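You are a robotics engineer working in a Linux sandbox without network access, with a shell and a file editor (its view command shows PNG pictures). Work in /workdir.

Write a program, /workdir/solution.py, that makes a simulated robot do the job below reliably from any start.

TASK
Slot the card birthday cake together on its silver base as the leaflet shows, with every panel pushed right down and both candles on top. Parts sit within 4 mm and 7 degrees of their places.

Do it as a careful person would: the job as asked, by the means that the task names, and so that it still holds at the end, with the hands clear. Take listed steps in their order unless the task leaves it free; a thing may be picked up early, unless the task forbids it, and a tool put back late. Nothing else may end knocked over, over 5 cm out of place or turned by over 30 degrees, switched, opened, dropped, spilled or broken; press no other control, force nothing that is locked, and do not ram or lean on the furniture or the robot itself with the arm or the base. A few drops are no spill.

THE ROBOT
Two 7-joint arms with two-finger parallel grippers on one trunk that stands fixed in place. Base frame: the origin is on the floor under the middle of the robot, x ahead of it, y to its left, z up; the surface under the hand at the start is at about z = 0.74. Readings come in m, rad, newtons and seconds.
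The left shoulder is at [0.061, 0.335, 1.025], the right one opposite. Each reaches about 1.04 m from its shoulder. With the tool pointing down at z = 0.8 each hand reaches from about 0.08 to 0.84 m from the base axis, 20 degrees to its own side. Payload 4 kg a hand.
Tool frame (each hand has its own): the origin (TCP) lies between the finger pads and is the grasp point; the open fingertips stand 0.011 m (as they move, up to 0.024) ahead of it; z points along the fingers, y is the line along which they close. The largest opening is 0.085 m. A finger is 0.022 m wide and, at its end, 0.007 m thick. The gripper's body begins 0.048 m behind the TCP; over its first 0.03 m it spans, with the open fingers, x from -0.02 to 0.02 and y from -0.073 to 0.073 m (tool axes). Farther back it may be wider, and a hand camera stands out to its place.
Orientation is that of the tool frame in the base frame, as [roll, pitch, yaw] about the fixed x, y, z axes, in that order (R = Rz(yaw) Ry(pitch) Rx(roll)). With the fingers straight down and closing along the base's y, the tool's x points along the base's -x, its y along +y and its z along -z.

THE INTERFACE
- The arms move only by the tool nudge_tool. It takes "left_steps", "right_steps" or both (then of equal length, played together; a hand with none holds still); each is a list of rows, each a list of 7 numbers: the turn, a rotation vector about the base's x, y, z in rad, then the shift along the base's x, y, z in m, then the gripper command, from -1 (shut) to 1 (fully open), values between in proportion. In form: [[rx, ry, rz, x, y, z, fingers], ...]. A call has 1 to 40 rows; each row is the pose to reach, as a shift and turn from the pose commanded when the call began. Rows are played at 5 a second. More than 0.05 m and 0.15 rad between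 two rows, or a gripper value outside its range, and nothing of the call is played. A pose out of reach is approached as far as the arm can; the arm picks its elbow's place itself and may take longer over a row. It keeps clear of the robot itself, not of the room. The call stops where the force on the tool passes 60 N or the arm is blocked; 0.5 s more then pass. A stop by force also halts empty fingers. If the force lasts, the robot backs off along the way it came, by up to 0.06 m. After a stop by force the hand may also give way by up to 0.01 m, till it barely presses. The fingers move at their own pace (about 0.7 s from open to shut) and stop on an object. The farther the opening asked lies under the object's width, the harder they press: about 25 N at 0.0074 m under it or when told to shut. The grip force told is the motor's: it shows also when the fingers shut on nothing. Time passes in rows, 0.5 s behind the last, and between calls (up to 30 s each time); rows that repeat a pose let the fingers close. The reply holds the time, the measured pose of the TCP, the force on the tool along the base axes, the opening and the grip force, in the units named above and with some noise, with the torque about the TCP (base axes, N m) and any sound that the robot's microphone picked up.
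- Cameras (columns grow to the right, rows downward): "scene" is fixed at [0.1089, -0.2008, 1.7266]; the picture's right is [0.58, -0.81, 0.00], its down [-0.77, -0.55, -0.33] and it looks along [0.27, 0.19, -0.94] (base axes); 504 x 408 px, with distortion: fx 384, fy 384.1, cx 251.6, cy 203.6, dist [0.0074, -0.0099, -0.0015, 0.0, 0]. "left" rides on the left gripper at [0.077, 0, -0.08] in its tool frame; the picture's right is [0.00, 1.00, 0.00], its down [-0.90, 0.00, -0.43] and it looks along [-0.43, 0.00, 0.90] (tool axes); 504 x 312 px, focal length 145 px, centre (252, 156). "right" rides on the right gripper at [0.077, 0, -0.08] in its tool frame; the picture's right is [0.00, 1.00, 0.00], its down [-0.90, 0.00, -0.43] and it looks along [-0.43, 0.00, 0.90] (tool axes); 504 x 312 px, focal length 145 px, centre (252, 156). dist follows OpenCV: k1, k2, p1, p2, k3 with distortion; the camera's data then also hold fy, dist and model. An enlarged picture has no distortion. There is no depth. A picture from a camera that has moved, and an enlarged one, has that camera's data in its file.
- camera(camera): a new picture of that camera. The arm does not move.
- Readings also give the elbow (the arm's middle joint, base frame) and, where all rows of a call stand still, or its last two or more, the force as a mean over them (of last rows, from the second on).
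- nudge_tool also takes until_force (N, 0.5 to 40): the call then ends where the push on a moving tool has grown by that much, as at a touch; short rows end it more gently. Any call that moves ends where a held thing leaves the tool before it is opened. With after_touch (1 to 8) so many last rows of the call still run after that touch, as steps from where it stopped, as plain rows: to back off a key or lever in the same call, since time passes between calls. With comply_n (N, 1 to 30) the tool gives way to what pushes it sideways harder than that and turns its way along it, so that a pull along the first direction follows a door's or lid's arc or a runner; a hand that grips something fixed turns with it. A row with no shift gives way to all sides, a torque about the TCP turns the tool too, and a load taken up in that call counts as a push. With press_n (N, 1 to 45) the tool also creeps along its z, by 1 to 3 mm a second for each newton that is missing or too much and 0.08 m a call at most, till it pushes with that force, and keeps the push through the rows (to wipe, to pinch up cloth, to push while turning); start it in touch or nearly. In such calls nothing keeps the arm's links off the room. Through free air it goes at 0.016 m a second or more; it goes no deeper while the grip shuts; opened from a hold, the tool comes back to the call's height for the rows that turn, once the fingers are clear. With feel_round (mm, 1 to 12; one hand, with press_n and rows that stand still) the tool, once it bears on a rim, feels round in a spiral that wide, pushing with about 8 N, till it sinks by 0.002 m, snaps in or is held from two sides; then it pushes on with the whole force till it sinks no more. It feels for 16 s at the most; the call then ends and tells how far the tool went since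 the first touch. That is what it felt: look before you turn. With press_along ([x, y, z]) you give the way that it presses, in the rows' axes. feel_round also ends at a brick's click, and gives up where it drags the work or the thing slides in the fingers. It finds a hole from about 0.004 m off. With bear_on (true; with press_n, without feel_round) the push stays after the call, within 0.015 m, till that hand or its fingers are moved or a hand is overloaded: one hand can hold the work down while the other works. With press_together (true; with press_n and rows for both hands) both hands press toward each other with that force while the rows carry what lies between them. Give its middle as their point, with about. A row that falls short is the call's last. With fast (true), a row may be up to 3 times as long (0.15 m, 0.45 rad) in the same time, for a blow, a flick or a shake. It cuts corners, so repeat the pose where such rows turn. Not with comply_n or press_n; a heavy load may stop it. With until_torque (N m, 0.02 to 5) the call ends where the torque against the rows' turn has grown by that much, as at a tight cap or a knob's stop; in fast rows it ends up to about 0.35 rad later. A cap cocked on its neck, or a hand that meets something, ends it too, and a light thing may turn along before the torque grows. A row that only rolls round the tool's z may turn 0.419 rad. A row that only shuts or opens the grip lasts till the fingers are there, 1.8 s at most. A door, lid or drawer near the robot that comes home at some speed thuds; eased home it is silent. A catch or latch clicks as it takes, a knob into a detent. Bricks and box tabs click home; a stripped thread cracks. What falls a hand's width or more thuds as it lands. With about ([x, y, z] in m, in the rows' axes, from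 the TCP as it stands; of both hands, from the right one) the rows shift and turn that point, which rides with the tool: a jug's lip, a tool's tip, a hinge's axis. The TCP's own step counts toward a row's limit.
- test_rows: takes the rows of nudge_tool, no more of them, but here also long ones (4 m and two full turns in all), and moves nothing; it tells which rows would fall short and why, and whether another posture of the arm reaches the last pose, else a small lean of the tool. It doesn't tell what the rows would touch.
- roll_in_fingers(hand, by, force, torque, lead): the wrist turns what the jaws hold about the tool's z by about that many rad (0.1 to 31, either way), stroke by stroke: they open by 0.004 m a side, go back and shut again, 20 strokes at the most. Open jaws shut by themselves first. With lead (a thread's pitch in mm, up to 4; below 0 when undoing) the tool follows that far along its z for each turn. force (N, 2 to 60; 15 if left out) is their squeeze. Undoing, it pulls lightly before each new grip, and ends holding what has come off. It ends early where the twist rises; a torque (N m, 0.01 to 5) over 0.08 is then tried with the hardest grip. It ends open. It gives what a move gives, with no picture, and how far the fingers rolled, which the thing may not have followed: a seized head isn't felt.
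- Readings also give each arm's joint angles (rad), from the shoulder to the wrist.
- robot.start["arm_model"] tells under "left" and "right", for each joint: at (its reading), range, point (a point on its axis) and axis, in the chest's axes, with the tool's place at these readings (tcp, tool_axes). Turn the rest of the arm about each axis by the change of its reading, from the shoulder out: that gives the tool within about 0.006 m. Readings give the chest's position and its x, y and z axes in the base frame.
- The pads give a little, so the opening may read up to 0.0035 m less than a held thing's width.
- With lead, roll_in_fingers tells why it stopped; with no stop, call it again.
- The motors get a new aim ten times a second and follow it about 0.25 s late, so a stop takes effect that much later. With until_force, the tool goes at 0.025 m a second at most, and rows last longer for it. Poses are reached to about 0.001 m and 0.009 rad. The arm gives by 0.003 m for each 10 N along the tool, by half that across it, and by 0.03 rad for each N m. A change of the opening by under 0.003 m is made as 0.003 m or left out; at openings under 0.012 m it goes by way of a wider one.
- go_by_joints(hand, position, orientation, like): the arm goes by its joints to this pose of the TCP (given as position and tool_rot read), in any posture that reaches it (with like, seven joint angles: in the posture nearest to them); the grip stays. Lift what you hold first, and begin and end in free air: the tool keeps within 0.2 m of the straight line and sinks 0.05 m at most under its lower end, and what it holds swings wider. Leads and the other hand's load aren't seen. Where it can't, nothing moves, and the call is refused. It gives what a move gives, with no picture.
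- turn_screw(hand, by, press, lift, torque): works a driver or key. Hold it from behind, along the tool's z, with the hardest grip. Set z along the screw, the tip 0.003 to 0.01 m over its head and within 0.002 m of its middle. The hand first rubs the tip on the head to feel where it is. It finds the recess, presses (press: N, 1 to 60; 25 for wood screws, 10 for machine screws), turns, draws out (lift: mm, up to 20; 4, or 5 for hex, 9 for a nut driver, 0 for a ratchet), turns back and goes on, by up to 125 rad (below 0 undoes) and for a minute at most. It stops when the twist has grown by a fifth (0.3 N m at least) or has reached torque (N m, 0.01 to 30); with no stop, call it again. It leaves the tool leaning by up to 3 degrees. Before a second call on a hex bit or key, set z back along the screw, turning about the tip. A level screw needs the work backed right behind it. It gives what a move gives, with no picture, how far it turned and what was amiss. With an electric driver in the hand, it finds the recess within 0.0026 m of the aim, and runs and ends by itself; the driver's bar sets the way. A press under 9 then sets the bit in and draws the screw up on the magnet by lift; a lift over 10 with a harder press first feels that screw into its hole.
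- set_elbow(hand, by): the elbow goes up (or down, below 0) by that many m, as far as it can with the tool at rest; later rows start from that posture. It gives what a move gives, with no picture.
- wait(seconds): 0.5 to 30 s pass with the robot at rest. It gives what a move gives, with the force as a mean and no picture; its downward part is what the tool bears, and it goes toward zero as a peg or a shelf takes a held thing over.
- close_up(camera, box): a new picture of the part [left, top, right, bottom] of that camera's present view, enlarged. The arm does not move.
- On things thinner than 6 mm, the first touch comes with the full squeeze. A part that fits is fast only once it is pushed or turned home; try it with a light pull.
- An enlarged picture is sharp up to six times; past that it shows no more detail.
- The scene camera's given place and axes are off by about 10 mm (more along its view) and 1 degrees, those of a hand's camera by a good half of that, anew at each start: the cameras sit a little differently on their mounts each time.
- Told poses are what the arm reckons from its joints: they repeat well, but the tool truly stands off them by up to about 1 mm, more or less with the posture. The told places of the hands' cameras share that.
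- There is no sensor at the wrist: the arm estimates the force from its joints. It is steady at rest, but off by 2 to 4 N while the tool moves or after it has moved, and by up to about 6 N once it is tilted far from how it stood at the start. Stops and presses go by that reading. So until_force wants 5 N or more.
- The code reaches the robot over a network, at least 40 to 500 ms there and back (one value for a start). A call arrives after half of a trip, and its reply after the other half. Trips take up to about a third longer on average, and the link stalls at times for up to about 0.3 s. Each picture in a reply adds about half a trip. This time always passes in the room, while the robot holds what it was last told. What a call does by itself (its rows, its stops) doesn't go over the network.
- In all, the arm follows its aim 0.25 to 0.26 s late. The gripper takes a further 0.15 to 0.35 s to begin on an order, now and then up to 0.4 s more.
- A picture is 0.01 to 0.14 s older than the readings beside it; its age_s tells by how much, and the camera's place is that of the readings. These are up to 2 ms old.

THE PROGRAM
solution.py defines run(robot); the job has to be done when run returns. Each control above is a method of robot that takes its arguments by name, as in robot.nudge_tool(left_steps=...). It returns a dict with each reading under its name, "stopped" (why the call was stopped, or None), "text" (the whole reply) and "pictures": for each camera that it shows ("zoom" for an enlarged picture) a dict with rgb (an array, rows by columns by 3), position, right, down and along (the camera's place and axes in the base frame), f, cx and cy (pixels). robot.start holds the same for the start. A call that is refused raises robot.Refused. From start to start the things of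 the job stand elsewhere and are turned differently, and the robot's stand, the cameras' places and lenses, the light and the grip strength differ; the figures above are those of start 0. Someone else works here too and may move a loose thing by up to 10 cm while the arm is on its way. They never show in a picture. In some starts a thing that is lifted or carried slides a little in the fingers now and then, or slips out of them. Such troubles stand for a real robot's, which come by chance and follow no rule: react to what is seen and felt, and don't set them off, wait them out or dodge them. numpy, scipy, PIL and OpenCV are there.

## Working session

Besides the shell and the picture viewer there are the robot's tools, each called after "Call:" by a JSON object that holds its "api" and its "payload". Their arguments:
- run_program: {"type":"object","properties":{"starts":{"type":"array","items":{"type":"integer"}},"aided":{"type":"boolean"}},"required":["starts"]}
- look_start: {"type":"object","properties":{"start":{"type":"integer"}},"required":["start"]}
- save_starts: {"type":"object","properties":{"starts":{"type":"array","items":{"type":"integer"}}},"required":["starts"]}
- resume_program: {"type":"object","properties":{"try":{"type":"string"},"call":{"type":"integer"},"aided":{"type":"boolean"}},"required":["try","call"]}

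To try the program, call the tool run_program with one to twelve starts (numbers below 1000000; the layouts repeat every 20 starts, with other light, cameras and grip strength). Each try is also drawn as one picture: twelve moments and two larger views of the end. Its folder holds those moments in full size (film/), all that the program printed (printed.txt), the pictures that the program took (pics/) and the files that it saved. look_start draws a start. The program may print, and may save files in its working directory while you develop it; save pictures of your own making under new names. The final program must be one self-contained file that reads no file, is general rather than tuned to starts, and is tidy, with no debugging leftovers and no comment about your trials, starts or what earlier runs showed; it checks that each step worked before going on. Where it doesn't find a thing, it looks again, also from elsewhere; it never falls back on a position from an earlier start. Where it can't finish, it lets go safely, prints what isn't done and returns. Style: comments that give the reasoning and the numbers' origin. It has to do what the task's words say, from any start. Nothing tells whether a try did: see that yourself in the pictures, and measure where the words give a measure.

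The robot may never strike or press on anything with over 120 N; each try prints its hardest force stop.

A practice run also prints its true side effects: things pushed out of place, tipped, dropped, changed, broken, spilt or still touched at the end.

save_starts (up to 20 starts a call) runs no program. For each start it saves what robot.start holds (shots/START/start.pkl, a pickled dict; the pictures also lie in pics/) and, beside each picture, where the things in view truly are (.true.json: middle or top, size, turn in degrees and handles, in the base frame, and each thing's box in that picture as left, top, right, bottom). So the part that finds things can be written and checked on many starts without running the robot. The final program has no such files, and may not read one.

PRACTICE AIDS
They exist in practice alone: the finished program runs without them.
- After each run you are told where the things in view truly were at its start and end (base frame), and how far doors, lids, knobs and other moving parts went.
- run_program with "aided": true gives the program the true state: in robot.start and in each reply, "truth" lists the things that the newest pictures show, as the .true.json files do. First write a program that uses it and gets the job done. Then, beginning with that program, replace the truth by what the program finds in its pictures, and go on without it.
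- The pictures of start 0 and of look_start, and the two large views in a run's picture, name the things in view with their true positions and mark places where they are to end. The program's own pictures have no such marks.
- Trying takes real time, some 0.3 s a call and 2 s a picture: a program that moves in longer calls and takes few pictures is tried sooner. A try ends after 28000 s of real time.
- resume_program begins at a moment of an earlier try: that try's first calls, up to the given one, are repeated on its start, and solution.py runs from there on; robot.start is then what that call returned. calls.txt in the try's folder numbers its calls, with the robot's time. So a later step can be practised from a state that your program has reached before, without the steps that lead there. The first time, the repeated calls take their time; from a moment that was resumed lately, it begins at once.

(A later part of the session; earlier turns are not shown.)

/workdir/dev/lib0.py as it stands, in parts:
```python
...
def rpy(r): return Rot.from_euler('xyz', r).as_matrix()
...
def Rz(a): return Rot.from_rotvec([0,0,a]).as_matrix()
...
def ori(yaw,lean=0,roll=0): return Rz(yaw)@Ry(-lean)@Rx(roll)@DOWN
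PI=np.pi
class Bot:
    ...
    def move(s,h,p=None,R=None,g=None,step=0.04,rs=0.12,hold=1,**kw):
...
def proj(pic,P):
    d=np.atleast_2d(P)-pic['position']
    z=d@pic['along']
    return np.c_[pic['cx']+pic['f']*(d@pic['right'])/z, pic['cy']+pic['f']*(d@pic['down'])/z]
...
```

```bash
cd /workdir/runs/006_start1; grep STOP printed.txt; tail -68 printed.txt | head -50| cut -c9-130; python3 -c "
import cv2,numpy as np
r=lambda n: cv2.rotate(cv2.imread(n+'.png'),cv2.ROTATE_180)
m=np.vstack([np.hstack([r(n) for n in row]) for row in [['tc_0','tc_1','tc_2'],['mc_0','mc_1','lc_1'],['ca_1','ca_2','ca_own0'],['tc_own','mc_own','lc_own']]])
cv2.imwrite('../../view/a.png',cv2.resize(m,None,fx=1.2,fy=1.2,interpolation=cv2.INTER_CUBIC))
"
```

```text
STOP stopped in row 5 (right hand): the force on the tool changed by as much as was asked; the commanded pose now lies on the row's line, as far along as the tool got []
[0.45 0.25 1.05] [0.4498, 0.2497, 1.0506] [3.136, 0.896, 1.569] [-0.8, -0.9, -0.9] 0.0851 102.5
 [0.465 0.    0.87 ] [0.465, -0.0003, 0.8697] [3.138, 0.002, 3.136] [0.3, 0.0, 0.5] 0.0024 104.0
 [0.4652 0.     0.87  ] [0.4649, -0.0004, 0.8696] [3.138, 0.002, 3.136] [0.1, -0.1, 0.4] 0.0024 104.8
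 [0.4654 0.     0.87  ] [0.4649, -0.0004, 0.8697] [3.138, 0.002, 3.136] [0.2, -0.1, 0.5] 0.0024 105.7
 [0.4656 0.     0.87  ] [0.4649, -0.0004, 0.8697] [3.138, 0.002, 3.136] [0.1, -0.1, 0.5] 0.0024 106.5
 [0.4658 0.     0.87  ] [0.4657, -0.0002, 0.8694] [3.138, 0.002, 3.136] [0.3, -0.1, 0.4] 0.0024 107.2
 [0.466 0.    0.87 ] [0.4657, -0.0002, 0.8696] [3.138, 0.002, 3.136] [0.3, -0.1, 0.4] 0.0024 108.0
 [0.4662 0.     0.87  ] [0.4657, -0.0002, 0.8695] [3.138, 0.002, 3.136] [0.4, 0.0, 0.5] 0.0024 108.8
 [0.466 0.    0.87 ] [0.4657, -0.0002, 0.8695] [3.138, 0.002, 3.136] [0.3, -0.1, 0.4] 0.0024 109.5
 [0.4658 0.     0.87  ] [0.4657, -0.0002, 0.8695] [3.138, 0.002, 3.136] [0.3, 0.0, 0.6] 0.0024 110.3
 [0.4656 0.     0.87  ] [0.4657, -0.0002, 0.8695] [3.138, 0.002, 3.136] [0.2, -0.1, 0.4] 0.0024 111.0
 [0.4654 0.     0.87  ] [0.4657, -0.0002, 0.8695] [3.138, 0.002, 3.136] [0.5, -0.2, 0.5] 0.0024 111.8
 [0.4652 0.     0.87  ] [0.4657, -0.0002, 0.8695] [3.138, 0.002, 3.136] [0.2, -0.1, 0.5] 0.0024 112.6
 [0.465 0.    0.87 ] [0.4657, -0.0002, 0.8695] [3.138, 0.002, 3.136] [0.4, -0.1, 0.5] 0.0024 113.3
 [4.65e-01 2.00e-04 8.70e-01] [0.4657, -0.0002, 0.8695] [3.138, 0.002, 3.136] [0.5, -0.1, 0.3] 0.0024 114.1
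 [4.65e-01 4.00e-04 8.70e-01] [0.4657, -0.0002, 0.8695] [3.138, 0.002, 3.136] [0.3, 0.0, 0.4] 0.0024 114.9
 [4.65e-01 6.00e-04 8.70e-01] [0.4651, 0.0006, 0.87] [3.138, 0.002, 3.136] [0.3, -0.1, 0.2] 0.0024 115.7
 [4.65e-01 8.00e-04 8.70e-01] [0.4651, 0.0006, 0.87] [3.138, 0.002, 3.136] [0.2, 0.1, 0.3] 0.0024 116.4
 [0.465 0.001 0.87 ] [0.4651, 0.0006, 0.87] [3.138, 0.002, 3.136] [0.4, -0.1, 0.1] 0.0024 117.2
 [0.465  0.0012 0.87  ] [0.4651, 0.0006, 0.87] [3.138, 0.002, 3.136] [0.3, 0.0, 0.2] 0.0024 118.0
 [0.465 0.001 0.87 ] [0.4651, 0.0006, 0.87] [3.138, 0.002, 3.136] [0.4, -0.1, 0.1] 0.0024 118.7
 [4.65e-01 8.00e-04 8.70e-01] [0.4651, 0.0006, 0.87] [3.138, 0.002, 3.136] [0.3, -0.1, 0.1] 0.0024 119.5
 [4.65e-01 6.00e-04 8.70e-01] [0.4651, 0.0006, 0.87] [3.138, 0.002, 3.136] [0.3, -0.1, 0.1] 0.0024 120.2
 [4.65e-01 4.00e-04 8.70e-01] [0.4651, 0.0006, 0.87] [3.138, 0.002, 3.136] [0.4, -0.1, 0.1] 0.0024 121.0
 [4.65e-01 2.00e-04 8.70e-01] [0.4657, -0.0003, 0.8699] [3.138, 0.002, 3.136] [0.1, -0.3, 0.4] 0.0024 121.8
 [0.465 0.    0.87 ] [0.4656, -0.0002, 0.8698] [3.138, 0.002, 3.136] [0.2, -0.1, 0.2] 0.0024 122.5
 [0.465  0.     0.8702] [0.4656, -0.0002, 0.8698] [3.138, 0.002, 3.136] [0.2, -0.2, 0.3] 0.0024 123.3
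 [0.465  0.     0.8704] [0.4656, -0.0002, 0.8698] [3.138, 0.002, 3.136] [0.0, -0.1, 0.1] 0.0024 124.1
 [0.465  0.     0.8706] [0.4653, -0.0005, 0.8706] [3.138, 0.002, 3.136] [0.5, 0.4, 0.2] 0.0024 124.8
 [0.465  0.     0.8708] [0.4652, -0.0004, 0.8702] [3.138, 0.002, 3.136] [0.4, 0.3, 0.3] 0.0024 125.6
 [0.465 0.    0.871] [0.4652, -0.0004, 0.8713] [3.138, 0.002, 3.136] [0.9, 0.1, 0.0] 0.0024 126.4
 [0.465  0.     0.8712] [0.4652, -0.0004, 0.8713] [3.138, 0.002, 3.136] [0.6, 0.2, -0.1] 0.0024 127.2
 [0.465 0.    0.871] [0.4652, -0.0004, 0.8712] [3.138, 0.002, 3.136] [0.7, 0.0, 0.1] 0.0024 128.0
 [0.465  0.     0.8708] [0.4652, -0.0004, 0.8712] [3.138, 0.002, 3.136] [0.7, 0.1, 0.0] 0.0024 128.7
 [0.465  0.     0.8706] [0.4652, -0.0005, 0.8701] [3.138, 0.002, 3.136] [0.9, -0.1, 0.1] 0.0024 129.5
 [0.465  0.     0.8704] [0.4652, -0.0005, 0.8701] [3.138, 0.002, 3.136] [0.8, -0.2, 0.0] 0.0024 130.2
 [0.465  0.     0.8702] [0.4652, -0.0005, 0.8702] [3.138, 0.002, 3.136] [0.9, -0.1, 0.1] 0.0024 131.0
 [0.465 0.    0.87 ] [0.4652, -0.0005, 0.8702] [3.138, 0.002, 3.136] [0.9, -0.1, 0.1] 0.0024 131.8
 [0.465 0.    0.87 ] [0.4652, -0.0005, 0.8702] [3.138, 0.002, 3.136] [0.7, 0.0, 0.2] 0.0024 132.6
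 [0.465 0.    0.87 ] [0.4652, -0.0005, 0.8702] [3.138, 0.002, 3.136] [0.8, -0.1, 0.1] 0.0024 133.3
 [0.465 0.    0.87 ] [0.4652, -0.0005, 0.8702] [3.138, 0.002, 3.136] [0.9, 0.0, 0.1] 0.0024 134.1
 [0.465 0.    0.87 ] [0.4652, -0.0005, 0.8702] [3.138, 0.002, 3.136] [0.9, 0.0, 0.1] 0.0024 134.8
 [0.465 0.    0.87 ] [0.4652, -0.0005, 0.8702] [3.138, 0.002, 3.136] [1.0, -0.1, 0.1] 0.0024 135.6
 [0.465 0.    0.87 ] [0.4652, -0.0005, 0.8702] [3.138, 0.002, 3.136] [0.8, -0.1, 0.0] 0.0024 136.4
 [0.465 0.    0.87 ] [0.4652, -0.0005, 0.8702] [3.138, 0.002, 3.136] [0.9, -0.1, 0.0] 0.0024 137.1
 [0.465 0.    0.87 ] [0.4652, -0.0005, 0.8702] [3.138, 0.002, 3.136] [0.9, -0.2, 0.1] 0.0024 137.9
 [0.465 0.    0.87 ] [0.4652, -0.0005, 0.8702] [3.138, 0.002, 3.136] [0.8, -0.2, 0.2] 0.0024 138.7
 [0.465 0.    0.87 ] [0.4652, -0.0005, 0.8702] [3.138, 0.002, 3.136] [0.9, -0.1, 0.1] 0.0024 139.4
 [0.465 0.    0.87 ] [0.4652, -0.0005, 0.8702] [3.138, 0.002, 3.136] [1.0, 0.1, 0.2] 0.0024 140.2
 [0.465 0.    0.87 ] [0.4652, -0.0004, 0.8701] [-3.14, -0.005, 3.136] [1.3, -0.1, -0.2] 0.0024 141.0
```

View /workdir/view/a.png

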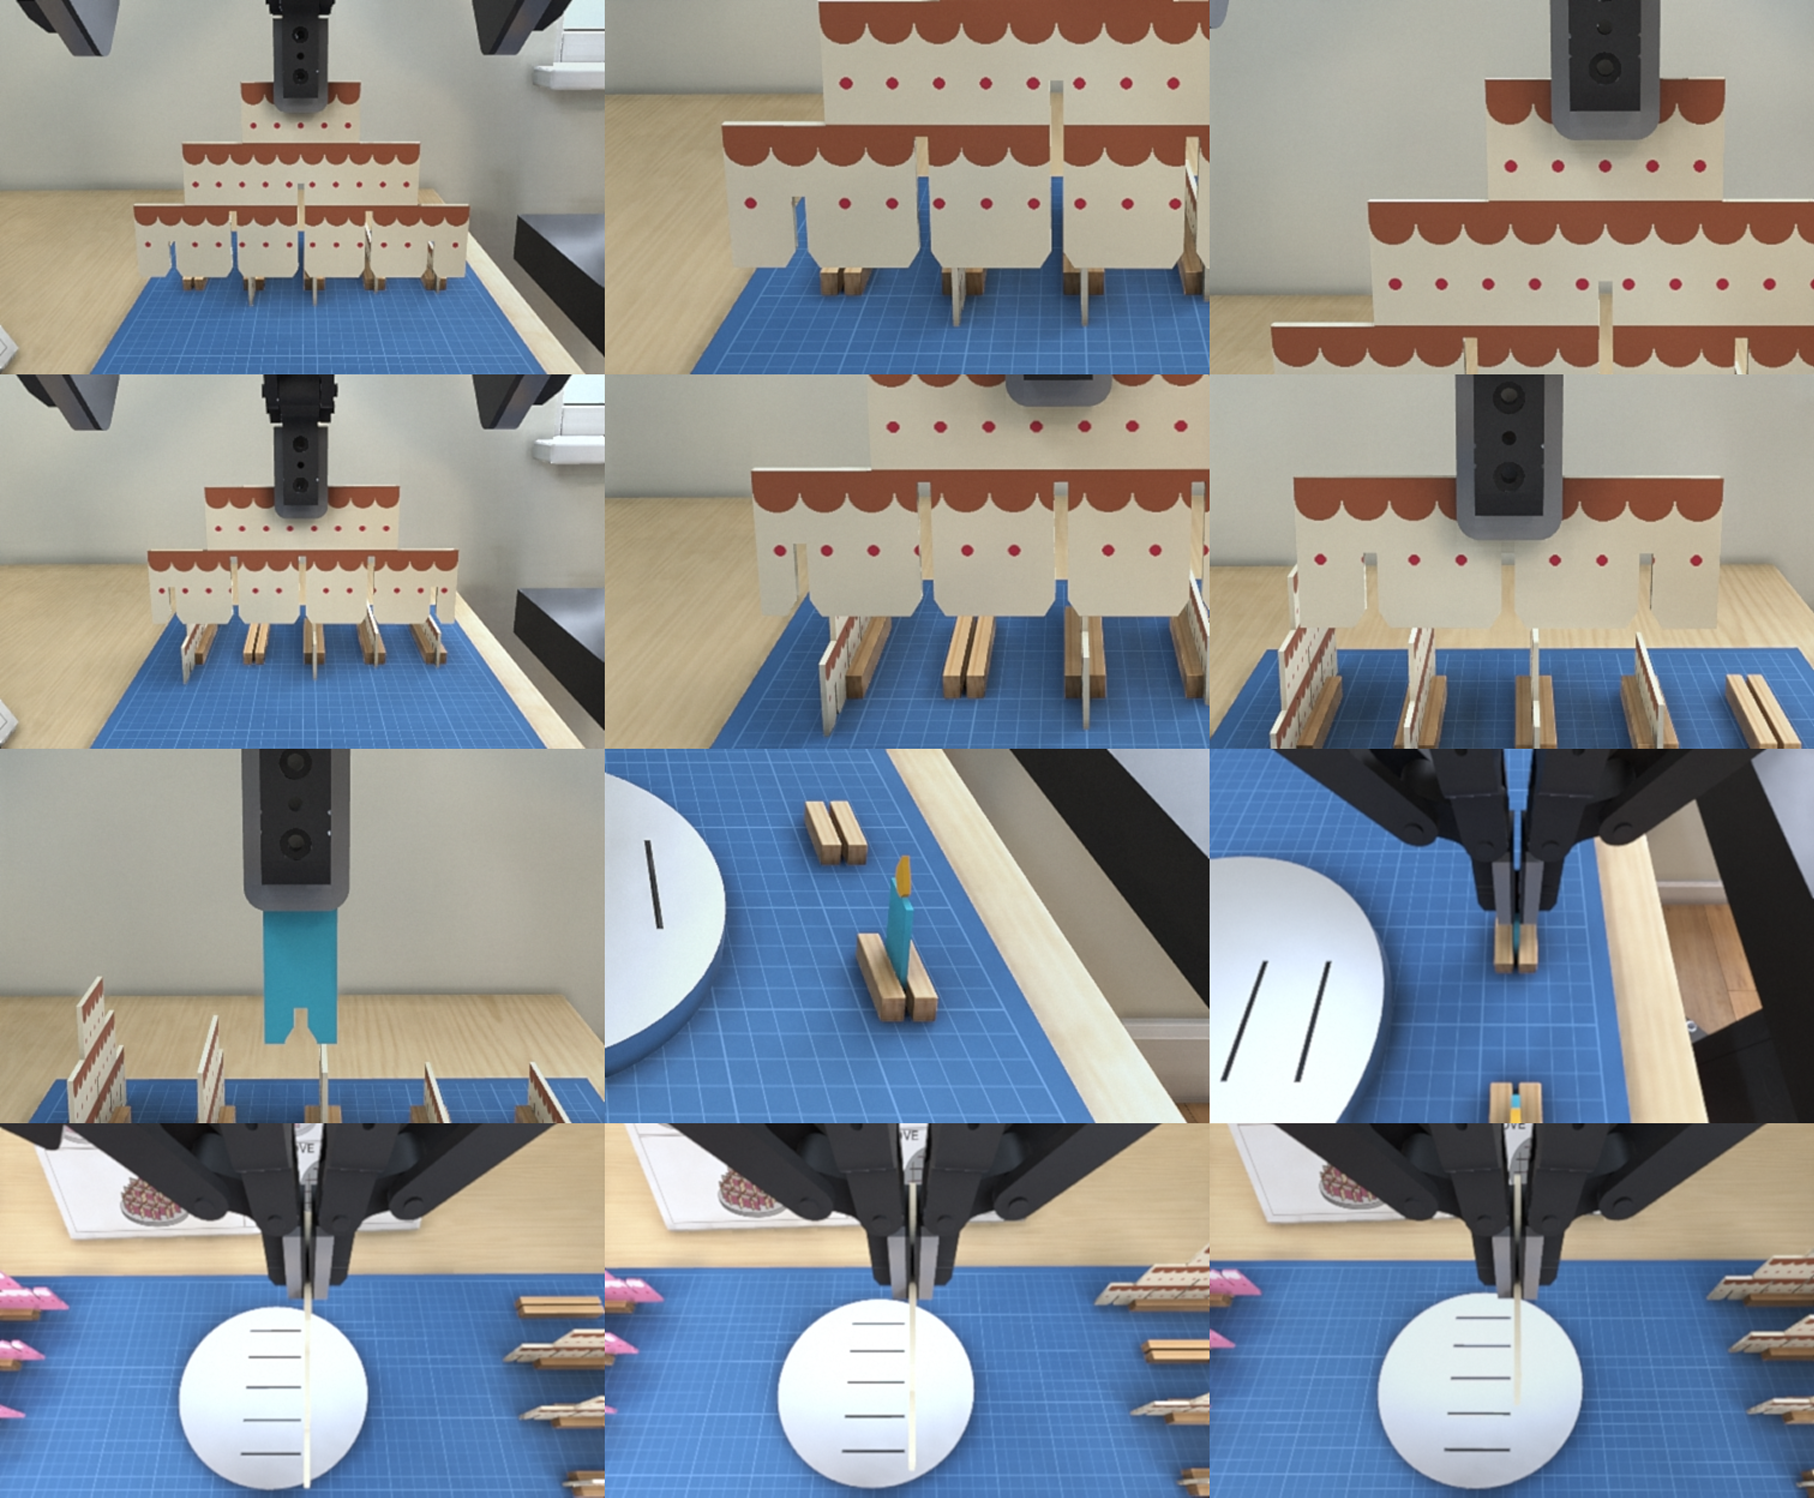

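```bash
cd /workdir; cat > dev/rect.py <<'EOF'
import sys; sys.path.insert(0,'dev')
from lib0 import *
from scipy.optimize import least_squares
from scipy import ndimage as ni
def load(run,n,st=None):
    pic=pickle.load(open(f'runs/{run}/{n}.pkl','rb'))
    if 'state' not in pic: pic['state']=pickle.load(open(f'runs/{run}/{n[:2]}_st.pkl','rb'))
    return pic
def rectify(pic,p,R,xs,zs,y=0):
    X,Z=np.meshgrid(xs,zs)
    P=p+np.stack([X,X*0+y,Z],-1).reshape(-1,3)@R.T
    uv=proj(pic,P).reshape(*X.shape,2).astype(np.float32)-0.5
    return cv2.remap(pic['rgb'],uv[...,0],uv[...,1],cv2.INTER_CUBIC)
def dots(img):
    f=img.astype(float); 
    red=(f[...,0]-f[...,1]>75)&(f[...,1]<80)&(f[...,2]>f[...,1]-5)
    lab,n=ni.label(red); out=[]
    for i,s in enumerate(ni.find_objects(lab)):
        m=lab[s]==i+1
        if 250<m.sum()<900 and 0.75<m.shape[0]/m.shape[1]<1.3:
            c=ni.center_of_mass(m); out.append((c[1]+s[1].start,c[0]+s[0].start,m.sum()))
    return np.array(out)
if __name__=='__main__':
  for run,n,h in [('005_start1','tp_0','left'),('005_start1','mp_0','left'),('005_start1','lp_1','left'),('006_start1','tc_0','right'),('006_start1','mc_0','right'),('006_start1','lc_1','right'),('006_start1','ca_1','right')]:
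    pic=load(run,n); st=pic['state']; p=np.array(st[h+'_position']); R=rpy(st[h+'_tool_rot'])
    xs=np.arange(-0.085,0.085,1e-4); zs=np.arange(0.0,0.12,1e-4)
    img=rectify(pic,p,R,xs,zs)
    cv2.imwrite(f'view/r_{n}.png',img[:,:,::-1])
    d=dots(img)
    print(n,'dist',np.linalg.norm(pic['position']-p))
    if len(d):
        d=d[np.lexsort((d[:,0],np.round(d[:,1]/100)))]
        print(np.round(np.c_[d[:,0]*0.1-85,d[:,1]*0.1,np.sqrt(d[:,2]/np.pi)*0.1],2).T.tolist())
EOF
python3 dev/rect.py
```

```text
tp_0 dist 0.21001757069350172
[[-22.03, -12.53, -68.35, -58.24], [32.41, 32.32, 83.96, 83.88], [0.97, 1.04, 0.9, 0.9]]
mp_0 dist 0.21035717244724508
[[-36.42, -26.74, -16.9, -7.23, 2.47, -61.56, -51.64], [31.23, 31.22, 31.16, 31.24, 31.13, 57.92, 57.86], [0.9, 0.93, 1.05, 1.08, 1.01, 0.93, 0.91]]
lp_1 dist 0.2119491920248813
[[-41.41, -31.7, -22.08, -12.43, -2.71, 6.83, 16.47, 26.07, 35.67], [30.77, 30.79, 30.72, 30.8, 30.88, 30.7, 30.7, 30.67, 30.7], [1.12, 1.08, 1.14, 1.11, 1.04, 1.1, 1.06, 1.05, 1.05]]Traceback (most recent call last):
  File "/workdir/dev/rect.py", line 25, in <module>
    pic=load(run,n); st=pic['state']; p=np.array(st[h+'_position']); R=rpy(st[h+'_tool_rot'])
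                                                 ~~^^^^^^^^^^^^^^^
KeyError: 'right_position'
```

```bash
cd /workdir; python3 -c "
import pickle
p=pickle.load(open('runs/006_start1/tc_0.pkl','rb')); print({k:v for k,v in p['state'].items() if k!='truth'}); print({k:v for k,v in p.items() if k not in('rgb','state')})"; grep -n "0.45 *-0.015" runs/006_start1/printed.txt
```

```text
{'stopped': None, 'text': '3.00 times; it has an f, cx and cy of its own', '3.00 times; it has an f, cx and cy of its own': ''}
{'position': array([0.4491, 0.1965, 0.9808]), 'right': array([1.    , 0.0019, 0.0015]), 'down': array([-0.001 , -0.2288,  0.9735]), 'along': array([ 0.0022, -0.9735, -0.2288]), 'f': 433.8, 'cx': 253.5, 'cy': 180.6, 'age_s': 0.046, 'cam': 'left'}
10:right -> [ 0.45  -0.015  0.974] [0.4497, -0.0153, 0.9741] [3.138, 0.002, 3.138] [1.7, -0.8, 0.0] 0.0024 27.2
21:right -> [ 0.45  -0.015  0.961] [0.4493, -0.0152, 0.9609] [3.141, 0.0, 3.135] [-1.5, 0.8, -0.2] 0.0024 50.7
32:right -> [ 0.45  -0.015  0.947] [0.4496, -0.0148, 0.9472] [3.14, 0.007, 3.142] [0.2, 0.1, 0.5] 0.0024 74.8
44:right -> [ 0.45  -0.015  0.96 ] [0.4503, -0.0157, 0.9593] [3.138, 0.002, 3.136] [-0.6, 0.6, -0.6] 0.0024 98.9
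```

```bash
cd /workdir; cat > dev/rect2.py <<'EOF'
import sys; sys.path.insert(0,'dev')
from rect import *
ST={'tc':([0.4497, -0.0153, 0.9741],[3.138, 0.002, 3.138]),'mc':([0.4493, -0.0152, 0.9609],[3.141, 0.0, 3.135]),'lc':([0.4496, -0.0148, 0.9472],[3.14, 0.007, 3.142]),'ca':([0.4503, -0.0157, 0.9593],[3.138, 0.002, 3.136])}
def get(n):
    if n[1]=='p':
        pic=load('005_start1',n); st=pic['state']; return pic,np.array(st['left_position']),rpy(st['left_tool_rot'])
    pic=pickle.load(open(f'runs/006_start1/{n}.pkl','rb')); return pic,np.array(ST[n[:2]][0]),rpy(ST[n[:2]][1])
def dots2(img):
    g=img[...,1].astype(np.float32); r=img[...,0].astype(np.float32)
    s=cv2.GaussianBlur(g,(0,0),18)-cv2.GaussianBlur(g,(0,0),6)
    mx=(s==ni.maximum_filter(s,41))&(s>15)
    out=[]
    for y,x in zip(*np.nonzero(mx)):
        if not(25<y<len(g)-26 and 25<x<g.shape[1]-26): continue
        c=img[y,x].astype(int)
        if not(c[0]>1.8*c[1] and c[2]>c[1]*0.95): continue
        w=g[y-22:y+23,x-22:x+23]; yy,xx=np.mgrid[-22:23,-22:23]; ring=(np.hypot(xx,yy)>18)&(np.hypot(xx,yy)<22)
        if w[ring].std()>8: continue
        a=np.clip(np.median(w[ring])-w-10,0,None)*(np.hypot(xx,yy)<20)
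        out.append((x+(a*xx).sum()/a.sum(),y+(a*yy).sum()/a.sum()))
    return np.array(out)
if __name__=='__main__':
  for n in ['tp_0','tp_1','tp_2','mp_0','mp_1','lp_1','tc_0','tc_1','tc_2','mc_0','mc_1','lc_1']:
    pic,p,R=get(n)
    xs=np.arange(-0.085,0.085,1e-4); zs=np.arange(0.0,0.12,1e-4)
    img=rectify(pic,p,R,xs,zs)
    d=dots2(img); d=np.c_[d[:,0]*0.1-85,d[:,1]*0.1]
    print(n)
    for z in np.unique(np.round((d[:,1]-d[:,1].min())/26)):
        e=d[np.round((d[:,1]-d[:,1].min())/26)==z]; e=e[np.argsort(e[:,0])]
        print('  ',e[:,1].mean().round(2),np.round(e[:,0],2).tolist())
EOF
python3 dev/rect2.py
```

```text
tp_0
   32.34 [-22.02, 6.25, 15.73]
   57.01 [-46.47, -36.77, -27.13, -17.47, -7.82, 1.68, 11.41, 21.01, 30.58, 40.09]
   83.52 [-68.35, -48.18, -38.14, -28.05, -18.06, -8.01, 1.81, 11.81, 21.77, 31.79, 41.76, 61.61]
tp_1
   57.01 [-46.37, -36.67, -27.05, -17.36, -7.73, 1.77, 11.5, 21.12]
   83.59 [-68.22, -48.07, -38.03, -27.98, -17.93, -7.9, 1.92, 11.9, 21.89]
tp_2
   32.31 [-22.02, 6.25, 15.69]
   56.91 [-46.45, -36.77, -27.14, -17.48, -7.84, 1.66, 11.39, 20.99, 30.55, 40.05]
mp_0
   31.19 [-36.4, -26.75, -16.9, 12.12, 21.92, 31.53]
   57.73 [-61.55, -51.64, -41.81, -31.96, -22.05, -12.24, -2.42, 7.43, 17.18, 26.99, 36.76, 46.53, 56.25]
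mp_1
   31.16 [-36.43, -26.78, -16.94, 2.41, 12.08, 21.86]
   57.71 [-61.53, -51.66, -41.8, -31.96, -22.1, -12.27, -2.45, 7.35, 17.13, 26.92]
lp_1
   30.71 [-41.42, -22.07, -12.41, 6.84, 16.47, 35.68]
tc_0
   29.47 [-19.21, -9.45, 9.97, 19.71]
   54.74 [-44.21, -34.41, -24.51, -14.61, -4.6, 5.18, 15.11, 25.04, 34.97, 44.9]
   81.92 [-66.19, -45.67, -35.41, -25.12, -14.85, -4.57, 5.48, 15.8, 26.11, 36.41, 46.75, 67.39]
tc_1
   54.76 [-44.22, -34.44, -24.54, -14.64, -4.64, 5.15, 15.06, 25.0]
   81.92 [-66.23, -45.7, -35.43, -25.2, -14.89, -4.61, 5.47, 15.76, 26.1]
tc_2
   29.48 [-19.27, -9.56, 9.88, 19.62]
   54.73 [-44.25, -34.47, -24.57, -14.68, -4.67, 5.1, 15.03, 24.95, 34.87]
mc_0
   28.53 [-34.69, -24.78, -14.66, 15.26, 25.4, 35.34]
   55.85 [-60.1, -50.0, -39.92, -19.78, -9.69, 10.53, 20.64, 40.89, 51.02, 61.16]
mc_1
   28.55 [-34.6, -24.69, -14.59, 15.34, 25.45]
   55.87 [-59.97, -49.91, -39.83, -30.43, -19.68, -9.59, 10.59, 20.7]
lc_1
   28.72 [-39.55, -19.75, -9.82, 10.0, 19.92, 39.82]
```

```bash
cd /workdir; cat > dev/e6.py <<'EOF'
def run(robot):
    b=Bot(robot); b.v=False
    h='left'
    b.move('right',[0.45,-0.3,1.1])
    P=np.array([0.465,0.015,0.87]); R0=ori(PI/2)
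    def rep(tag,o):
        e=(np.array(o[h+'_position'])-b.p[h])*1e3; w=Rot.from_matrix(rpy(o[h+'_tool_rot'])@b.R[h].T).as_rotvec()*1e3
        print(tag,'cmd',np.round((b.p[h]-P)*1e3,1),'err',np.round(e,1),np.round(w,0),o[h+'_joint angles'],o[h+'_ft_force'])
    o=b.move(h,P,R0,-1); rep('start',o)
    for k in range(3):
        o=robot.wait(seconds=1); rep('wait',o)
    for d in [0.0003,0.001,0.002,0.005]:
        for ax in (0,2):
            for s in [1,1,1,-1,-1,-1]:
                e=np.zeros(3); e[ax]=s*d
                o=b.move(h,b.p[h]+e,hold=0); rep(f'{d} {ax}',o)
    for k in range(4):
        o=b.move(h,P+[0,0,0.02],hold=0); o=b.move(h,P,step=0.002,hold=0); rep('slow',o)
    for k in range(4):
        o=b.move(h,P+[0,0,0.02],hold=0); o=b.move(h,P,hold=0); rep('fast',o)
    for k in range(4):
        o=b.move(h,P,Rz(0.03)@R0,hold=0); o=b.move(h,P,R0,hold=0); rep('rot',o)
    for k in range(3):
        o=b.move(h,P+[0,0,0.01],hold=0); o=b.move(h,P,step=0.002,hold=0,until_force=8); rep('uf',o)
    for k in range(3):
        o=b.move(h,P+[0,0,0.01],hold=0); o=b.move(h,P,step=0.002,hold=0,comply_n=3); rep('comply',o)
EOF
cat dev/lib0.py dev/e6.py > solution.py
```

```text
(no output)
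```

Call:
{"api": "run_program", "payload": {"starts": [1], "aided": true}}

```text
start 1: the program ran to its end; ended at 88 s after 89 calls; force stops 0; side effects: none; picture: runs/007_start1/film.png
truly, at the start (base frame, m): low pink card panel middle [0.328, 0.305, 0.771], turned -90.0 degrees; medium pink card panel middle [0.497, 0.305, 0.785], turned -90.0 degrees; tall pink card panel middle [0.553, 0.305, 0.798], turned -90.0 degrees; medium pink card panel middle [0.441, 0.305, 0.785], turned -90.0 degrees; low pink card panel middle [0.384, 0.305, 0.771], turned -90.0 degrees; low cream card panel middle [0.384, -0.275, 0.767], turned -90.0 degrees; medium cream card panel middle [0.44, -0.275, 0.781], turned -90.0 degrees; tall cream card panel middle [0.552, -0.275, 0.794], turned -90.0 degrees; medium cream card panel middle [0.496, -0.275, 0.781], turned -90.0 degrees; low cream card panel middle [0.328, -0.275, 0.767], turned -90.0 degrees; card candle middle [0.325, 0.055, 0.777], turned -90.0 degrees; card candle middle [0.325, -0.025, 0.777], turned -90.0 degrees; slotted silver base middle [0.465, 0.015, 0.756], turned -90.0 degrees; blue project board middle [0.44, 0.015, 0.751], turned -90.0 degrees; birthday cake leaflet middle [0.76, 0.061, 0.873], turned -88.0 degrees
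truly, at the end (base frame, m): low pink card panel middle [0.328, 0.305, 0.771], turned -90.0 degrees; medium pink card panel middle [0.497, 0.305, 0.785], turned -90.0 degrees; tall pink card panel middle [0.553, 0.305, 0.798], turned -90.0 degrees; medium pink card panel middle [0.441, 0.305, 0.785], turned -90.0 degrees; low pink card panel middle [0.384, 0.305, 0.771], turned -90.0 degrees; low cream card panel middle [0.384, -0.275, 0.767], turned -90.0 degrees; medium cream card panel middle [0.44, -0.275, 0.781], turned -90.0 degrees; tall cream card panel middle [0.552, -0.275, 0.794], turned -90.0 degrees; medium cream card panel middle [0.496, -0.275, 0.781], turned -90.0 degrees; low cream card panel middle [0.328, -0.275, 0.767], turned -90.0 degrees; card candle middle [0.325, 0.055, 0.777], turned -90.0 degrees; card candle middle [0.325, -0.025, 0.777], turned -90.0 degrees; slotted silver base middle [0.465, 0.015, 0.756], turned -90.0 degrees; blue project board middle [0.44, 0.015, 0.751], turned -90.0 degrees; birthday cake leaflet middle [0.76, 0.061, 0.873], turned -88.0 degrees
.712, -0.552, 1.501, 0.414, 1.044, 0.581] [-0.3, 1.0, 0.0]
0.005 2 cmd [0. 0. 5.] err [-0.3 -0.8 -0.2] [ 2. -4. -0.] [0.34, 0.719, -0.55, 1.508, 0.417, 1.031, 0.576] [0.0, 0.5, -0.1]
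0.005 2 cmd [0. 0. 0.] err [-0.2  0.3 -0.1] [ 4. -4. -0.] [0.34, 0.724, -0.546, 1.517, 0.421, 1.019, 0.574] [0.1, -0.1, 0.5]
slow cmd [0. 0. 0.] err [ 0.1 -0.1  0.1] [ 4. -4. -0.] [0.342, 0.724, -0.543, 1.513, 0.419, 1.021, 0.574] [-0.7, 0.1, 0.4]
slow cmd [0. 0. 0.] err [-0.2 -0.3 -0.6] [ 4. -4. -0.] [0.344, 0.724, -0.541, 1.515, 0.417, 1.018, 0.576] [-0.2, 0.1, -0.3]
slow cmd [0. 0. 0.] err [-0.3 -0.2  0.2] [ 2. -4. -0.] [0.328, 0.731, -0.572, 1.515, 0.442, 1.026, 0.557] [1.0, 0.8, 0.7]
slow cmd [0. 0. 0.] err [-0.1  0.  -0.2] [ 4. -4. -0.] [0.33, 0.731, -0.569, 1.513, 0.44, 1.026, 0.559] [0.1, 0.3, 0.2]
fast cmd [0. 0. 0.] err [-0.3  0.1  0.3] [ 2. -4. -0.] [0.33, 0.73, -0.567, 1.515, 0.436, 1.026, 0.56] [-0.6, -0.2, 0.6]
fast cmd [0. 0. 0.] err [ 0.   0.  -0.4] [ 4. -2. -0.] [0.332, 0.731, -0.565, 1.513, 0.435, 1.026, 0.562] [-0.2, 0.6, 0.4]
fast cmd [0. 0. 0.] err [-0.2  0.3  0.2] [ 4. -2. -0.] [0.332, 0.73, -0.562, 1.515, 0.433, 1.025, 0.564] [-1.2, 0.6, -1.0]
fast cmd [0. 0. 0.] err [ 0.6 -0.3  0. ] [ 2. -4. -0.] [0.333, 0.73, -0.56, 1.511, 0.433, 1.025, 0.565] [-0.3, 0.5, -0.2]
rot cmd [0. 0. 0.] err [-0.1  0.1  0.4] [-2. -1. -0.] [0.33, 0.73, -0.562, 1.513, 0.428, 1.025, 0.569] [-0.9, 0.8, 0.1]
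rot cmd [0. 0. 0.] err [-0.1  0.  -0.4] [-2. -0.  4.] [0.332, 0.73, -0.56, 1.513, 0.428, 1.021, 0.565] [-1.1, 1.7, 0.1]
rot cmd [0. 0. 0.] err [ 0.1 -0.1  0.1] [-2. -2. -3.] [0.33, 0.73, -0.562, 1.513, 0.429, 1.021, 0.571] [0.2, 1.1, -1.2]
rot cmd [0. 0. 0.] err [0.  0.  0.1] [-2. -2. -0.] [0.332, 0.728, -0.56, 1.515, 0.428, 1.021, 0.569] [0.0, 0.4, 0.7]
uf cmd [0. 0. 0.] err [ 0.2 -0.3  0.1] [-2. -2. -0.] [0.332, 0.728, -0.559, 1.515, 0.428, 1.021, 0.569] [0.9, -0.4, -1.1]
uf cmd [0. 0. 0.] err [-0.2  0.1 -0.3] [-2. -2. -0.] [0.332, 0.728, -0.559, 1.515, 0.426, 1.021, 0.569] [-0.5, 0.2, -1.1]
uf cmd [0. 0. 0.] err [-0.3  0.2 -0.4] [-2. -2. -0.] [0.333, 0.728, -0.557, 1.517, 0.426, 1.019, 0.569] [-0.6, 1.1, 0.2]
comply cmd [0. 0. 0.] err [ 0.1 -0.1  0.1] [-2. -2. -0.] [0.333, 0.728, -0.557, 1.515, 0.424, 1.019, 0.571] [-0.4, -0.1, 0.0]
comply cmd [0. 0. 0.] err [0.1 0.  0.3] [-2. -2. -0.] [0.333, 0.726, -0.555, 1.515, 0.424, 1.021, 0.572] [0.7, 0.3, 0.8]
comply cmd [0. 0. 0.] err [-0.6  0.2 -0.1] [-2. -2.  9.] [0.335, 0.726, -0.552, 1.517, 0.421, 1.018, 0.564] [0.4, 1.5, -0.4]
```

```bash
cd /workdir; cat runs/007_start1/printed.txt
```

```text
start cmd [0. 0. 0.] err [ 0.3 -0.2 -0.6] [ 2. -4. -0.] [0.339, 0.728, -0.55, 1.513, 0.424, 1.021, 0.569] [-1.0, 0.5, 0.1]
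wait cmd [0. 0. 0.] err [ 0.3  0.  -0.5] [ 2. -4. -0.] [0.339, 0.726, -0.55, 1.515, 0.426, 1.019, 0.571] [-0.8, 0.6, 0.6]
wait cmd [0. 0. 0.] err [ 0.3  0.  -0.5] [ 2. -4. -0.] [0.339, 0.726, -0.55, 1.515, 0.426, 1.019, 0.571] [-0.8, 0.5, 0.5]
wait cmd [0. 0. 0.] err [ 0.3  0.  -0.5] [ 2. -4. -0.] [0.339, 0.726, -0.55, 1.515, 0.426, 1.019, 0.571] [-0.8, 0.6, 0.6]
0.0003 0 cmd [0.3 0.  0. ] err [-0.   0.  -0.5] [ 2. -4. -0.] [0.339, 0.726, -0.55, 1.515, 0.426, 1.019, 0.571] [-0.8, 0.5, 0.6]
0.0003 0 cmd [0.6 0.  0. ] err [-0.3  0.  -0.5] [ 2. -4. -0.] [0.339, 0.726, -0.55, 1.515, 0.426, 1.019, 0.571] [-0.8, 0.6, 0.5]
0.0003 0 cmd [0.9 0.  0. ] err [-0.6  0.  -0.5] [ 2. -4. -0.] [0.339, 0.726, -0.55, 1.515, 0.426, 1.019, 0.571] [-0.8, 0.5, 0.6]
0.0003 0 cmd [0.6 0.  0. ] err [-0.3  0.  -0.5] [ 2. -4. -0.] [0.339, 0.726, -0.55, 1.515, 0.426, 1.019, 0.571] [-0.9, 0.5, 0.5]
0.0003 0 cmd [0.3 0.  0. ] err [-0.   0.  -0.5] [ 2. -4. -0.] [0.339, 0.726, -0.55, 1.515, 0.426, 1.019, 0.571] [-0.8, 0.5, 0.5]
0.0003 0 cmd [0. 0. 0.] err [ 0.3  0.  -0.5] [ 2. -4. -0.] [0.339, 0.726, -0.55, 1.515, 0.426, 1.019, 0.571] [-0.8, 0.6, 0.6]
0.0003 2 cmd [0.  0.  0.3] err [ 0.3 -0.1  0.5] [ 2. -4. -0.] [0.339, 0.726, -0.552, 1.513, 0.424, 1.023, 0.571] [-1.2, 0.2, 0.7]
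0.0003 2 cmd [0.  0.  0.6] err [ 0.3 -0.1  0.1] [ 2. -4. -0.] [0.339, 0.726, -0.552, 1.513, 0.424, 1.023, 0.571] [-1.3, 0.3, 0.7]
0.0003 2 cmd [0.  0.  0.9] err [ 0.3 -0.1 -0.2] [ 2. -4. -0.] [0.339, 0.726, -0.552, 1.513, 0.424, 1.023, 0.571] [-1.3, 0.2, 0.7]
0.0003 2 cmd [0.  0.  0.6] err [ 0.3 -0.1  0.1] [ 2. -4. -0.] [0.339, 0.726, -0.552, 1.513, 0.424, 1.023, 0.571] [-1.2, 0.2, 0.8]
0.0003 2 cmd [0.  0.  0.3] err [ 0.3 -0.1  0.4] [ 2. -4. -0.] [0.339, 0.726, -0.552, 1.513, 0.424, 1.023, 0.571] [-1.3, 0.2, 0.8]
0.0003 2 cmd [0. 0. 0.] err [ 0.3  0.1 -0.4] [ 2. -4. -0.] [0.339, 0.728, -0.55, 1.515, 0.424, 1.019, 0.571] [-1.0, 0.2, 1.7]
0.001 0 cmd [1. 0. 0.] err [-0.8  0.1 -0.4] [ 2. -4. -0.] [0.339, 0.728, -0.55, 1.515, 0.424, 1.019, 0.571] [-1.0, 0.3, 1.7]
0.001 0 cmd [2. 0. 0.] err [-0.4 -0.1 -0.3] [ 2. -4. -0.] [0.339, 0.73, -0.55, 1.51, 0.424, 1.023, 0.572] [-2.1, 1.2, 1.4]
0.001 0 cmd [3. 0. 0.] err [ 0.1 -0.2 -0.3] [ 2. -4. -0.] [0.337, 0.731, -0.55, 1.504, 0.424, 1.025, 0.576] [-1.7, 0.6, 0.7]
0.001 0 cmd [2. 0. 0.] err [ 0.1 -0.8  0. ] [ 2. -4. -0.] [0.339, 0.73, -0.55, 1.506, 0.424, 1.025, 0.572] [-1.5, 0.7, 0.0]
0.001 0 cmd [1. 0. 0.] err [ 0.  -0.5 -0.2] [ 2. -4. -0.] [0.339, 0.728, -0.55, 1.511, 0.424, 1.023, 0.571] [-0.3, 0.3, 0.4]
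0.001 0 cmd [0. 0. 0.] err [0.2 0.4 0. ] [ 2. -4. -0.] [0.339, 0.726, -0.55, 1.515, 0.424, 1.021, 0.571] [0.3, 0.3, 0.2]
0.001 2 cmd [0. 0. 1.] err [0.1 0.4 0.2] [ 2. -4. -0.] [0.337, 0.724, -0.552, 1.513, 0.422, 1.023, 0.572] [-0.2, 1.3, 0.1]
0.001 2 cmd [0. 0. 2.] err [0.2 0.4 0.4] [ 2. -4. -0.] [0.337, 0.723, -0.552, 1.511, 0.422, 1.026, 0.572] [-0.6, 1.5, -0.6]
0.001 2 cmd [0. 0. 3.] err [0.2 0.2 0.4] [ 2. -4. -0.] [0.337, 0.721, -0.553, 1.51, 0.421, 1.028, 0.574] [0.2, 1.3, 0.6]
0.001 2 cmd [0. 0. 2.] err [0.2 0.  0.3] [ 2. -4. -0.] [0.337, 0.723, -0.552, 1.511, 0.422, 1.026, 0.572] [0.2, 1.0, -0.2]
0.001 2 cmd [0. 0. 1.] err [0.3 0.3 0.3] [ 2. -4. -0.] [0.339, 0.724, -0.552, 1.513, 0.422, 1.025, 0.572] [0.6, 0.8, -0.5]
0.001 2 cmd [0. 0. 0.] err [0.1 0.3 0.2] [ 2. -4. -0.] [0.339, 0.726, -0.55, 1.515, 0.424, 1.021, 0.572] [0.2, 0.8, -0.6]
0.002 0 cmd [2. 0. 0.] err [-0.3  0.2  0.1] [ 2. -4. -0.] [0.337, 0.728, -0.55, 1.51, 0.424, 1.023, 0.574] [-0.3, 0.3, -1.1]
0.002 0 cmd [4. 0. 0.] err [-0.4 -0.3  0.3] [ 2. -4. -0.] [0.337, 0.731, -0.55, 1.503, 0.424, 1.026, 0.576] [-0.1, 0.3, 0.3]
0.002 0 cmd [6. 0. 0.] err [-0.2  0.3  0.1] [ 2. -4. -0.] [0.335, 0.735, -0.548, 1.497, 0.424, 1.03, 0.581] [0.0, 0.9, -0.7]
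0.002 0 cmd [4. 0. 0.] err [0.1 0.3 0. ] [ 2. -4. -0.] [0.337, 0.731, -0.548, 1.503, 0.424, 1.026, 0.578] [-0.3, 0.2, -1.0]
0.002 0 cmd [2. 0. 0.] err [-0.2 -0.3  0.1] [ 2. -4. -0.] [0.339, 0.728, -0.55, 1.508, 0.424, 1.023, 0.574] [0.4, 0.7, -1.0]
0.002 0 cmd [0. 0. 0.] err [ 0.4 -0.3  0.3] [ 2. -4. -0.] [0.339, 0.726, -0.55, 1.513, 0.424, 1.021, 0.571] [0.3, 0.1, 0.2]
0.002 2 cmd [0. 0. 2.] err [ 0.2  0.  -0.4] [ 2. -4. -0.] [0.339, 0.724, -0.55, 1.511, 0.422, 1.025, 0.572] [0.1, 0.1, -0.2]
0.002 2 cmd [0. 0. 4.] err [ 0.4 -0.1 -0.1] [ 2. -4. -0.] [0.339, 0.721, -0.552, 1.51, 0.421, 1.03, 0.574] [-1.0, -0.1, -1.4]
0.002 2 cmd [0. 0. 6.] err [ 0.3 -0.1 -0.2] [ 2. -4. -0.] [0.337, 0.719, -0.553, 1.506, 0.419, 1.035, 0.576] [-0.3, 0.8, -0.3]
0.002 2 cmd [0. 0. 4.] err [ 0.3 -0.1 -0.4] [ 2. -4. -0.] [0.339, 0.723, -0.552, 1.508, 0.421, 1.03, 0.574] [1.0, 1.1, -0.1]
0.002 2 cmd [0. 0. 2.] err [ 0.3  0.  -0.6] [ 4. -4. -0.] [0.339, 0.724, -0.55, 1.511, 0.422, 1.025, 0.572] [0.0, 0.1, 0.7]
0.002 2 cmd [0. 0. 0.] err [0.3 0.  0.3] [ 2. -4. -0.] [0.339, 0.726, -0.55, 1.513, 0.422, 1.021, 0.572] [0.0, 0.0, 0.5]
0.005 0 cmd [5. 0. 0.] err [-0.4  0.2 -0.6] [ 2. -4. -0.] [0.337, 0.733, -0.548, 1.501, 0.424, 1.026, 0.579] [-1.1, -0.4, -0.6]
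0.005 0 cmd [10.  0.  0.] err [ 0.2 -0.1  0.2] [ 2. -4. -0.] [0.335, 0.74, -0.546, 1.484, 0.424, 1.035, 0.588] [-1.8, 0.6, -0.4]
0.005 0 cmd [15.  0.  0.] err [-0.1  0.2 -0.4] [ 2. -2. -0.] [0.332, 0.749, -0.545, 1.468, 0.424, 1.044, 0.597] [0.5, 0.8, -0.4]
0.005 0 cmd [10.  0.  0.] err [ 0.5 -0.3 -0.2] [ 2. -4. -0.] [0.335, 0.742, -0.545, 1.484, 0.424, 1.035, 0.588] [0.3, 0.8, -0.7]
0.005 0 cmd [5. 0. 0.] err [-0.6  0.2 -0.3] [ 2. -4. -0.] [0.339, 0.733, -0.546, 1.503, 0.424, 1.025, 0.579] [0.9, 1.1, -0.7]
0.005 0 cmd [0. 0. 0.] err [ 0.4  0.  -0.6] [ 2. -4. -0.] [0.34, 0.726, -0.546, 1.515, 0.422, 1.018, 0.572] [-0.6, 0.7, -1.3]
0.005 2 cmd [0. 0. 5.] err [0.2 0.3 0.4] [ 2. -4. -0.] [0.337, 0.717, -0.55, 1.51, 0.417, 1.03, 0.576] [0.6, -0.4, 0.4]
0.005 2 cmd [ 0.  0. 10.] err [0.6 0.  0. ] [ 2. -4. -0.] [0.337, 0.714, -0.553, 1.501, 0.414, 1.044, 0.579] [-1.4, 0.0, -0.5]
0.005 2 cmd [ 0.  0. 15.] err [0.3 0.1 0.3] [ 2. -4. -0.] [0.335, 0.705, -0.557, 1.496, 0.408, 1.056, 0.583] [0.0, 0.2, 0.6]
0.005 2 cmd [ 0.  0. 10.] err [0.4 0.  0. ] [ 2. -4. -0.] [0.339, 0.712, -0.552, 1.501, 0.414, 1.044, 0.581] [-0.3, 1.0, 0.0]
0.005 2 cmd [0. 0. 5.] err [-0.3 -0.8 -0.2] [ 2. -4. -0.] [0.34, 0.719, -0.55, 1.508, 0.417, 1.031, 0.576] [0.0, 0.5, -0.1]
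0.005 2 cmd [0. 0. 0.] err [-0.2  0.3 -0.1] [ 4. -4. -0.] [0.34, 0.724, -0.546, 1.517, 0.421, 1.019, 0.574] [0.1, -0.1, 0.5]
slow cmd [0. 0. 0.] err [ 0.1 -0.1  0.1] [ 4. -4. -0.] [0.342, 0.724, -0.543, 1.513, 0.419, 1.021, 0.574] [-0.7, 0.1, 0.4]
slow cmd [0. 0. 0.] err [-0.2 -0.3 -0.6] [ 4. -4. -0.] [0.344, 0.724, -0.541, 1.515, 0.417, 1.018, 0.576] [-0.2, 0.1, -0.3]
slow cmd [0. 0. 0.] err [-0.3 -0.2  0.2] [ 2. -4. -0.] [0.328, 0.731, -0.572, 1.515, 0.442, 1.026, 0.557] [1.0, 0.8, 0.7]
slow cmd [0. 0. 0.] err [-0.1  0.  -0.2] [ 4. -4. -0.] [0.33, 0.731, -0.569, 1.513, 0.44, 1.026, 0.559] [0.1, 0.3, 0.2]
fast cmd [0. 0. 0.] err [-0.3  0.1  0.3] [ 2. -4. -0.] [0.33, 0.73, -0.567, 1.515, 0.436, 1.026, 0.56] [-0.6, -0.2, 0.6]
fast cmd [0. 0. 0.] err [ 0.   0.  -0.4] [ 4. -2. -0.] [0.332, 0.731, -0.565, 1.513, 0.435, 1.026, 0.562] [-0.2, 0.6, 0.4]
fast cmd [0. 0. 0.] err [-0.2  0.3  0.2] [ 4. -2. -0.] [0.332, 0.73, -0.562, 1.515, 0.433, 1.025, 0.564] [-1.2, 0.6, -1.0]
fast cmd [0. 0. 0.] err [ 0.6 -0.3  0. ] [ 2. -4. -0.] [0.333, 0.73, -0.56, 1.511, 0.433, 1.025, 0.565] [-0.3, 0.5, -0.2]
rot cmd [0. 0. 0.] err [-0.1  0.1  0.4] [-2. -1. -0.] [0.33, 0.73, -0.562, 1.513, 0.428, 1.025, 0.569] [-0.9, 0.8, 0.1]
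rot cmd [0. 0. 0.] err [-0.1  0.  -0.4] [-2. -0.  4.] [0.332, 0.73, -0.56, 1.513, 0.428, 1.021, 0.565] [-1.1, 1.7, 0.1]
rot cmd [0. 0. 0.] err [ 0.1 -0.1  0.1] [-2. -2. -3.] [0.33, 0.73, -0.562, 1.513, 0.429, 1.021, 0.571] [0.2, 1.1, -1.2]
rot cmd [0. 0. 0.] err [0.  0.  0.1] [-2. -2. -0.] [0.332, 0.728, -0.56, 1.515, 0.428, 1.021, 0.569] [0.0, 0.4, 0.7]
uf cmd [0. 0. 0.] err [ 0.2 -0.3  0.1] [-2. -2. -0.] [0.332, 0.728, -0.559, 1.515, 0.428, 1.021, 0.569] [0.9, -0.4, -1.1]
uf cmd [0. 0. 0.] err [-0.2  0.1 -0.3] [-2. -2. -0.] [0.332, 0.728, -0.559, 1.515, 0.426, 1.021, 0.569] [-0.5, 0.2, -1.1]
uf cmd [0. 0. 0.] err [-0.3  0.2 -0.4] [-2. -2. -0.] [0.333, 0.728, -0.557, 1.517, 0.426, 1.019, 0.569] [-0.6, 1.1, 0.2]
comply cmd [0. 0. 0.] err [ 0.1 -0.1  0.1] [-2. -2. -0.] [0.333, 0.728, -0.557, 1.515, 0.424, 1.019, 0.571] [-0.4, -0.1, 0.0]
comply cmd [0. 0. 0.] err [0.1 0.  0.3] [-2. -2. -0.] [0.333, 0.726, -0.555, 1.515, 0.424, 1.021, 0.572] [0.7, 0.3, 0.8]
comply cmd [0. 0. 0.] err [-0.6  0.2 -0.1] [-2. -2.  9.] [0.335, 0.726, -0.552, 1.517, 0.421, 1.018, 0.564] [0.4, 1.5, -0.4]
```

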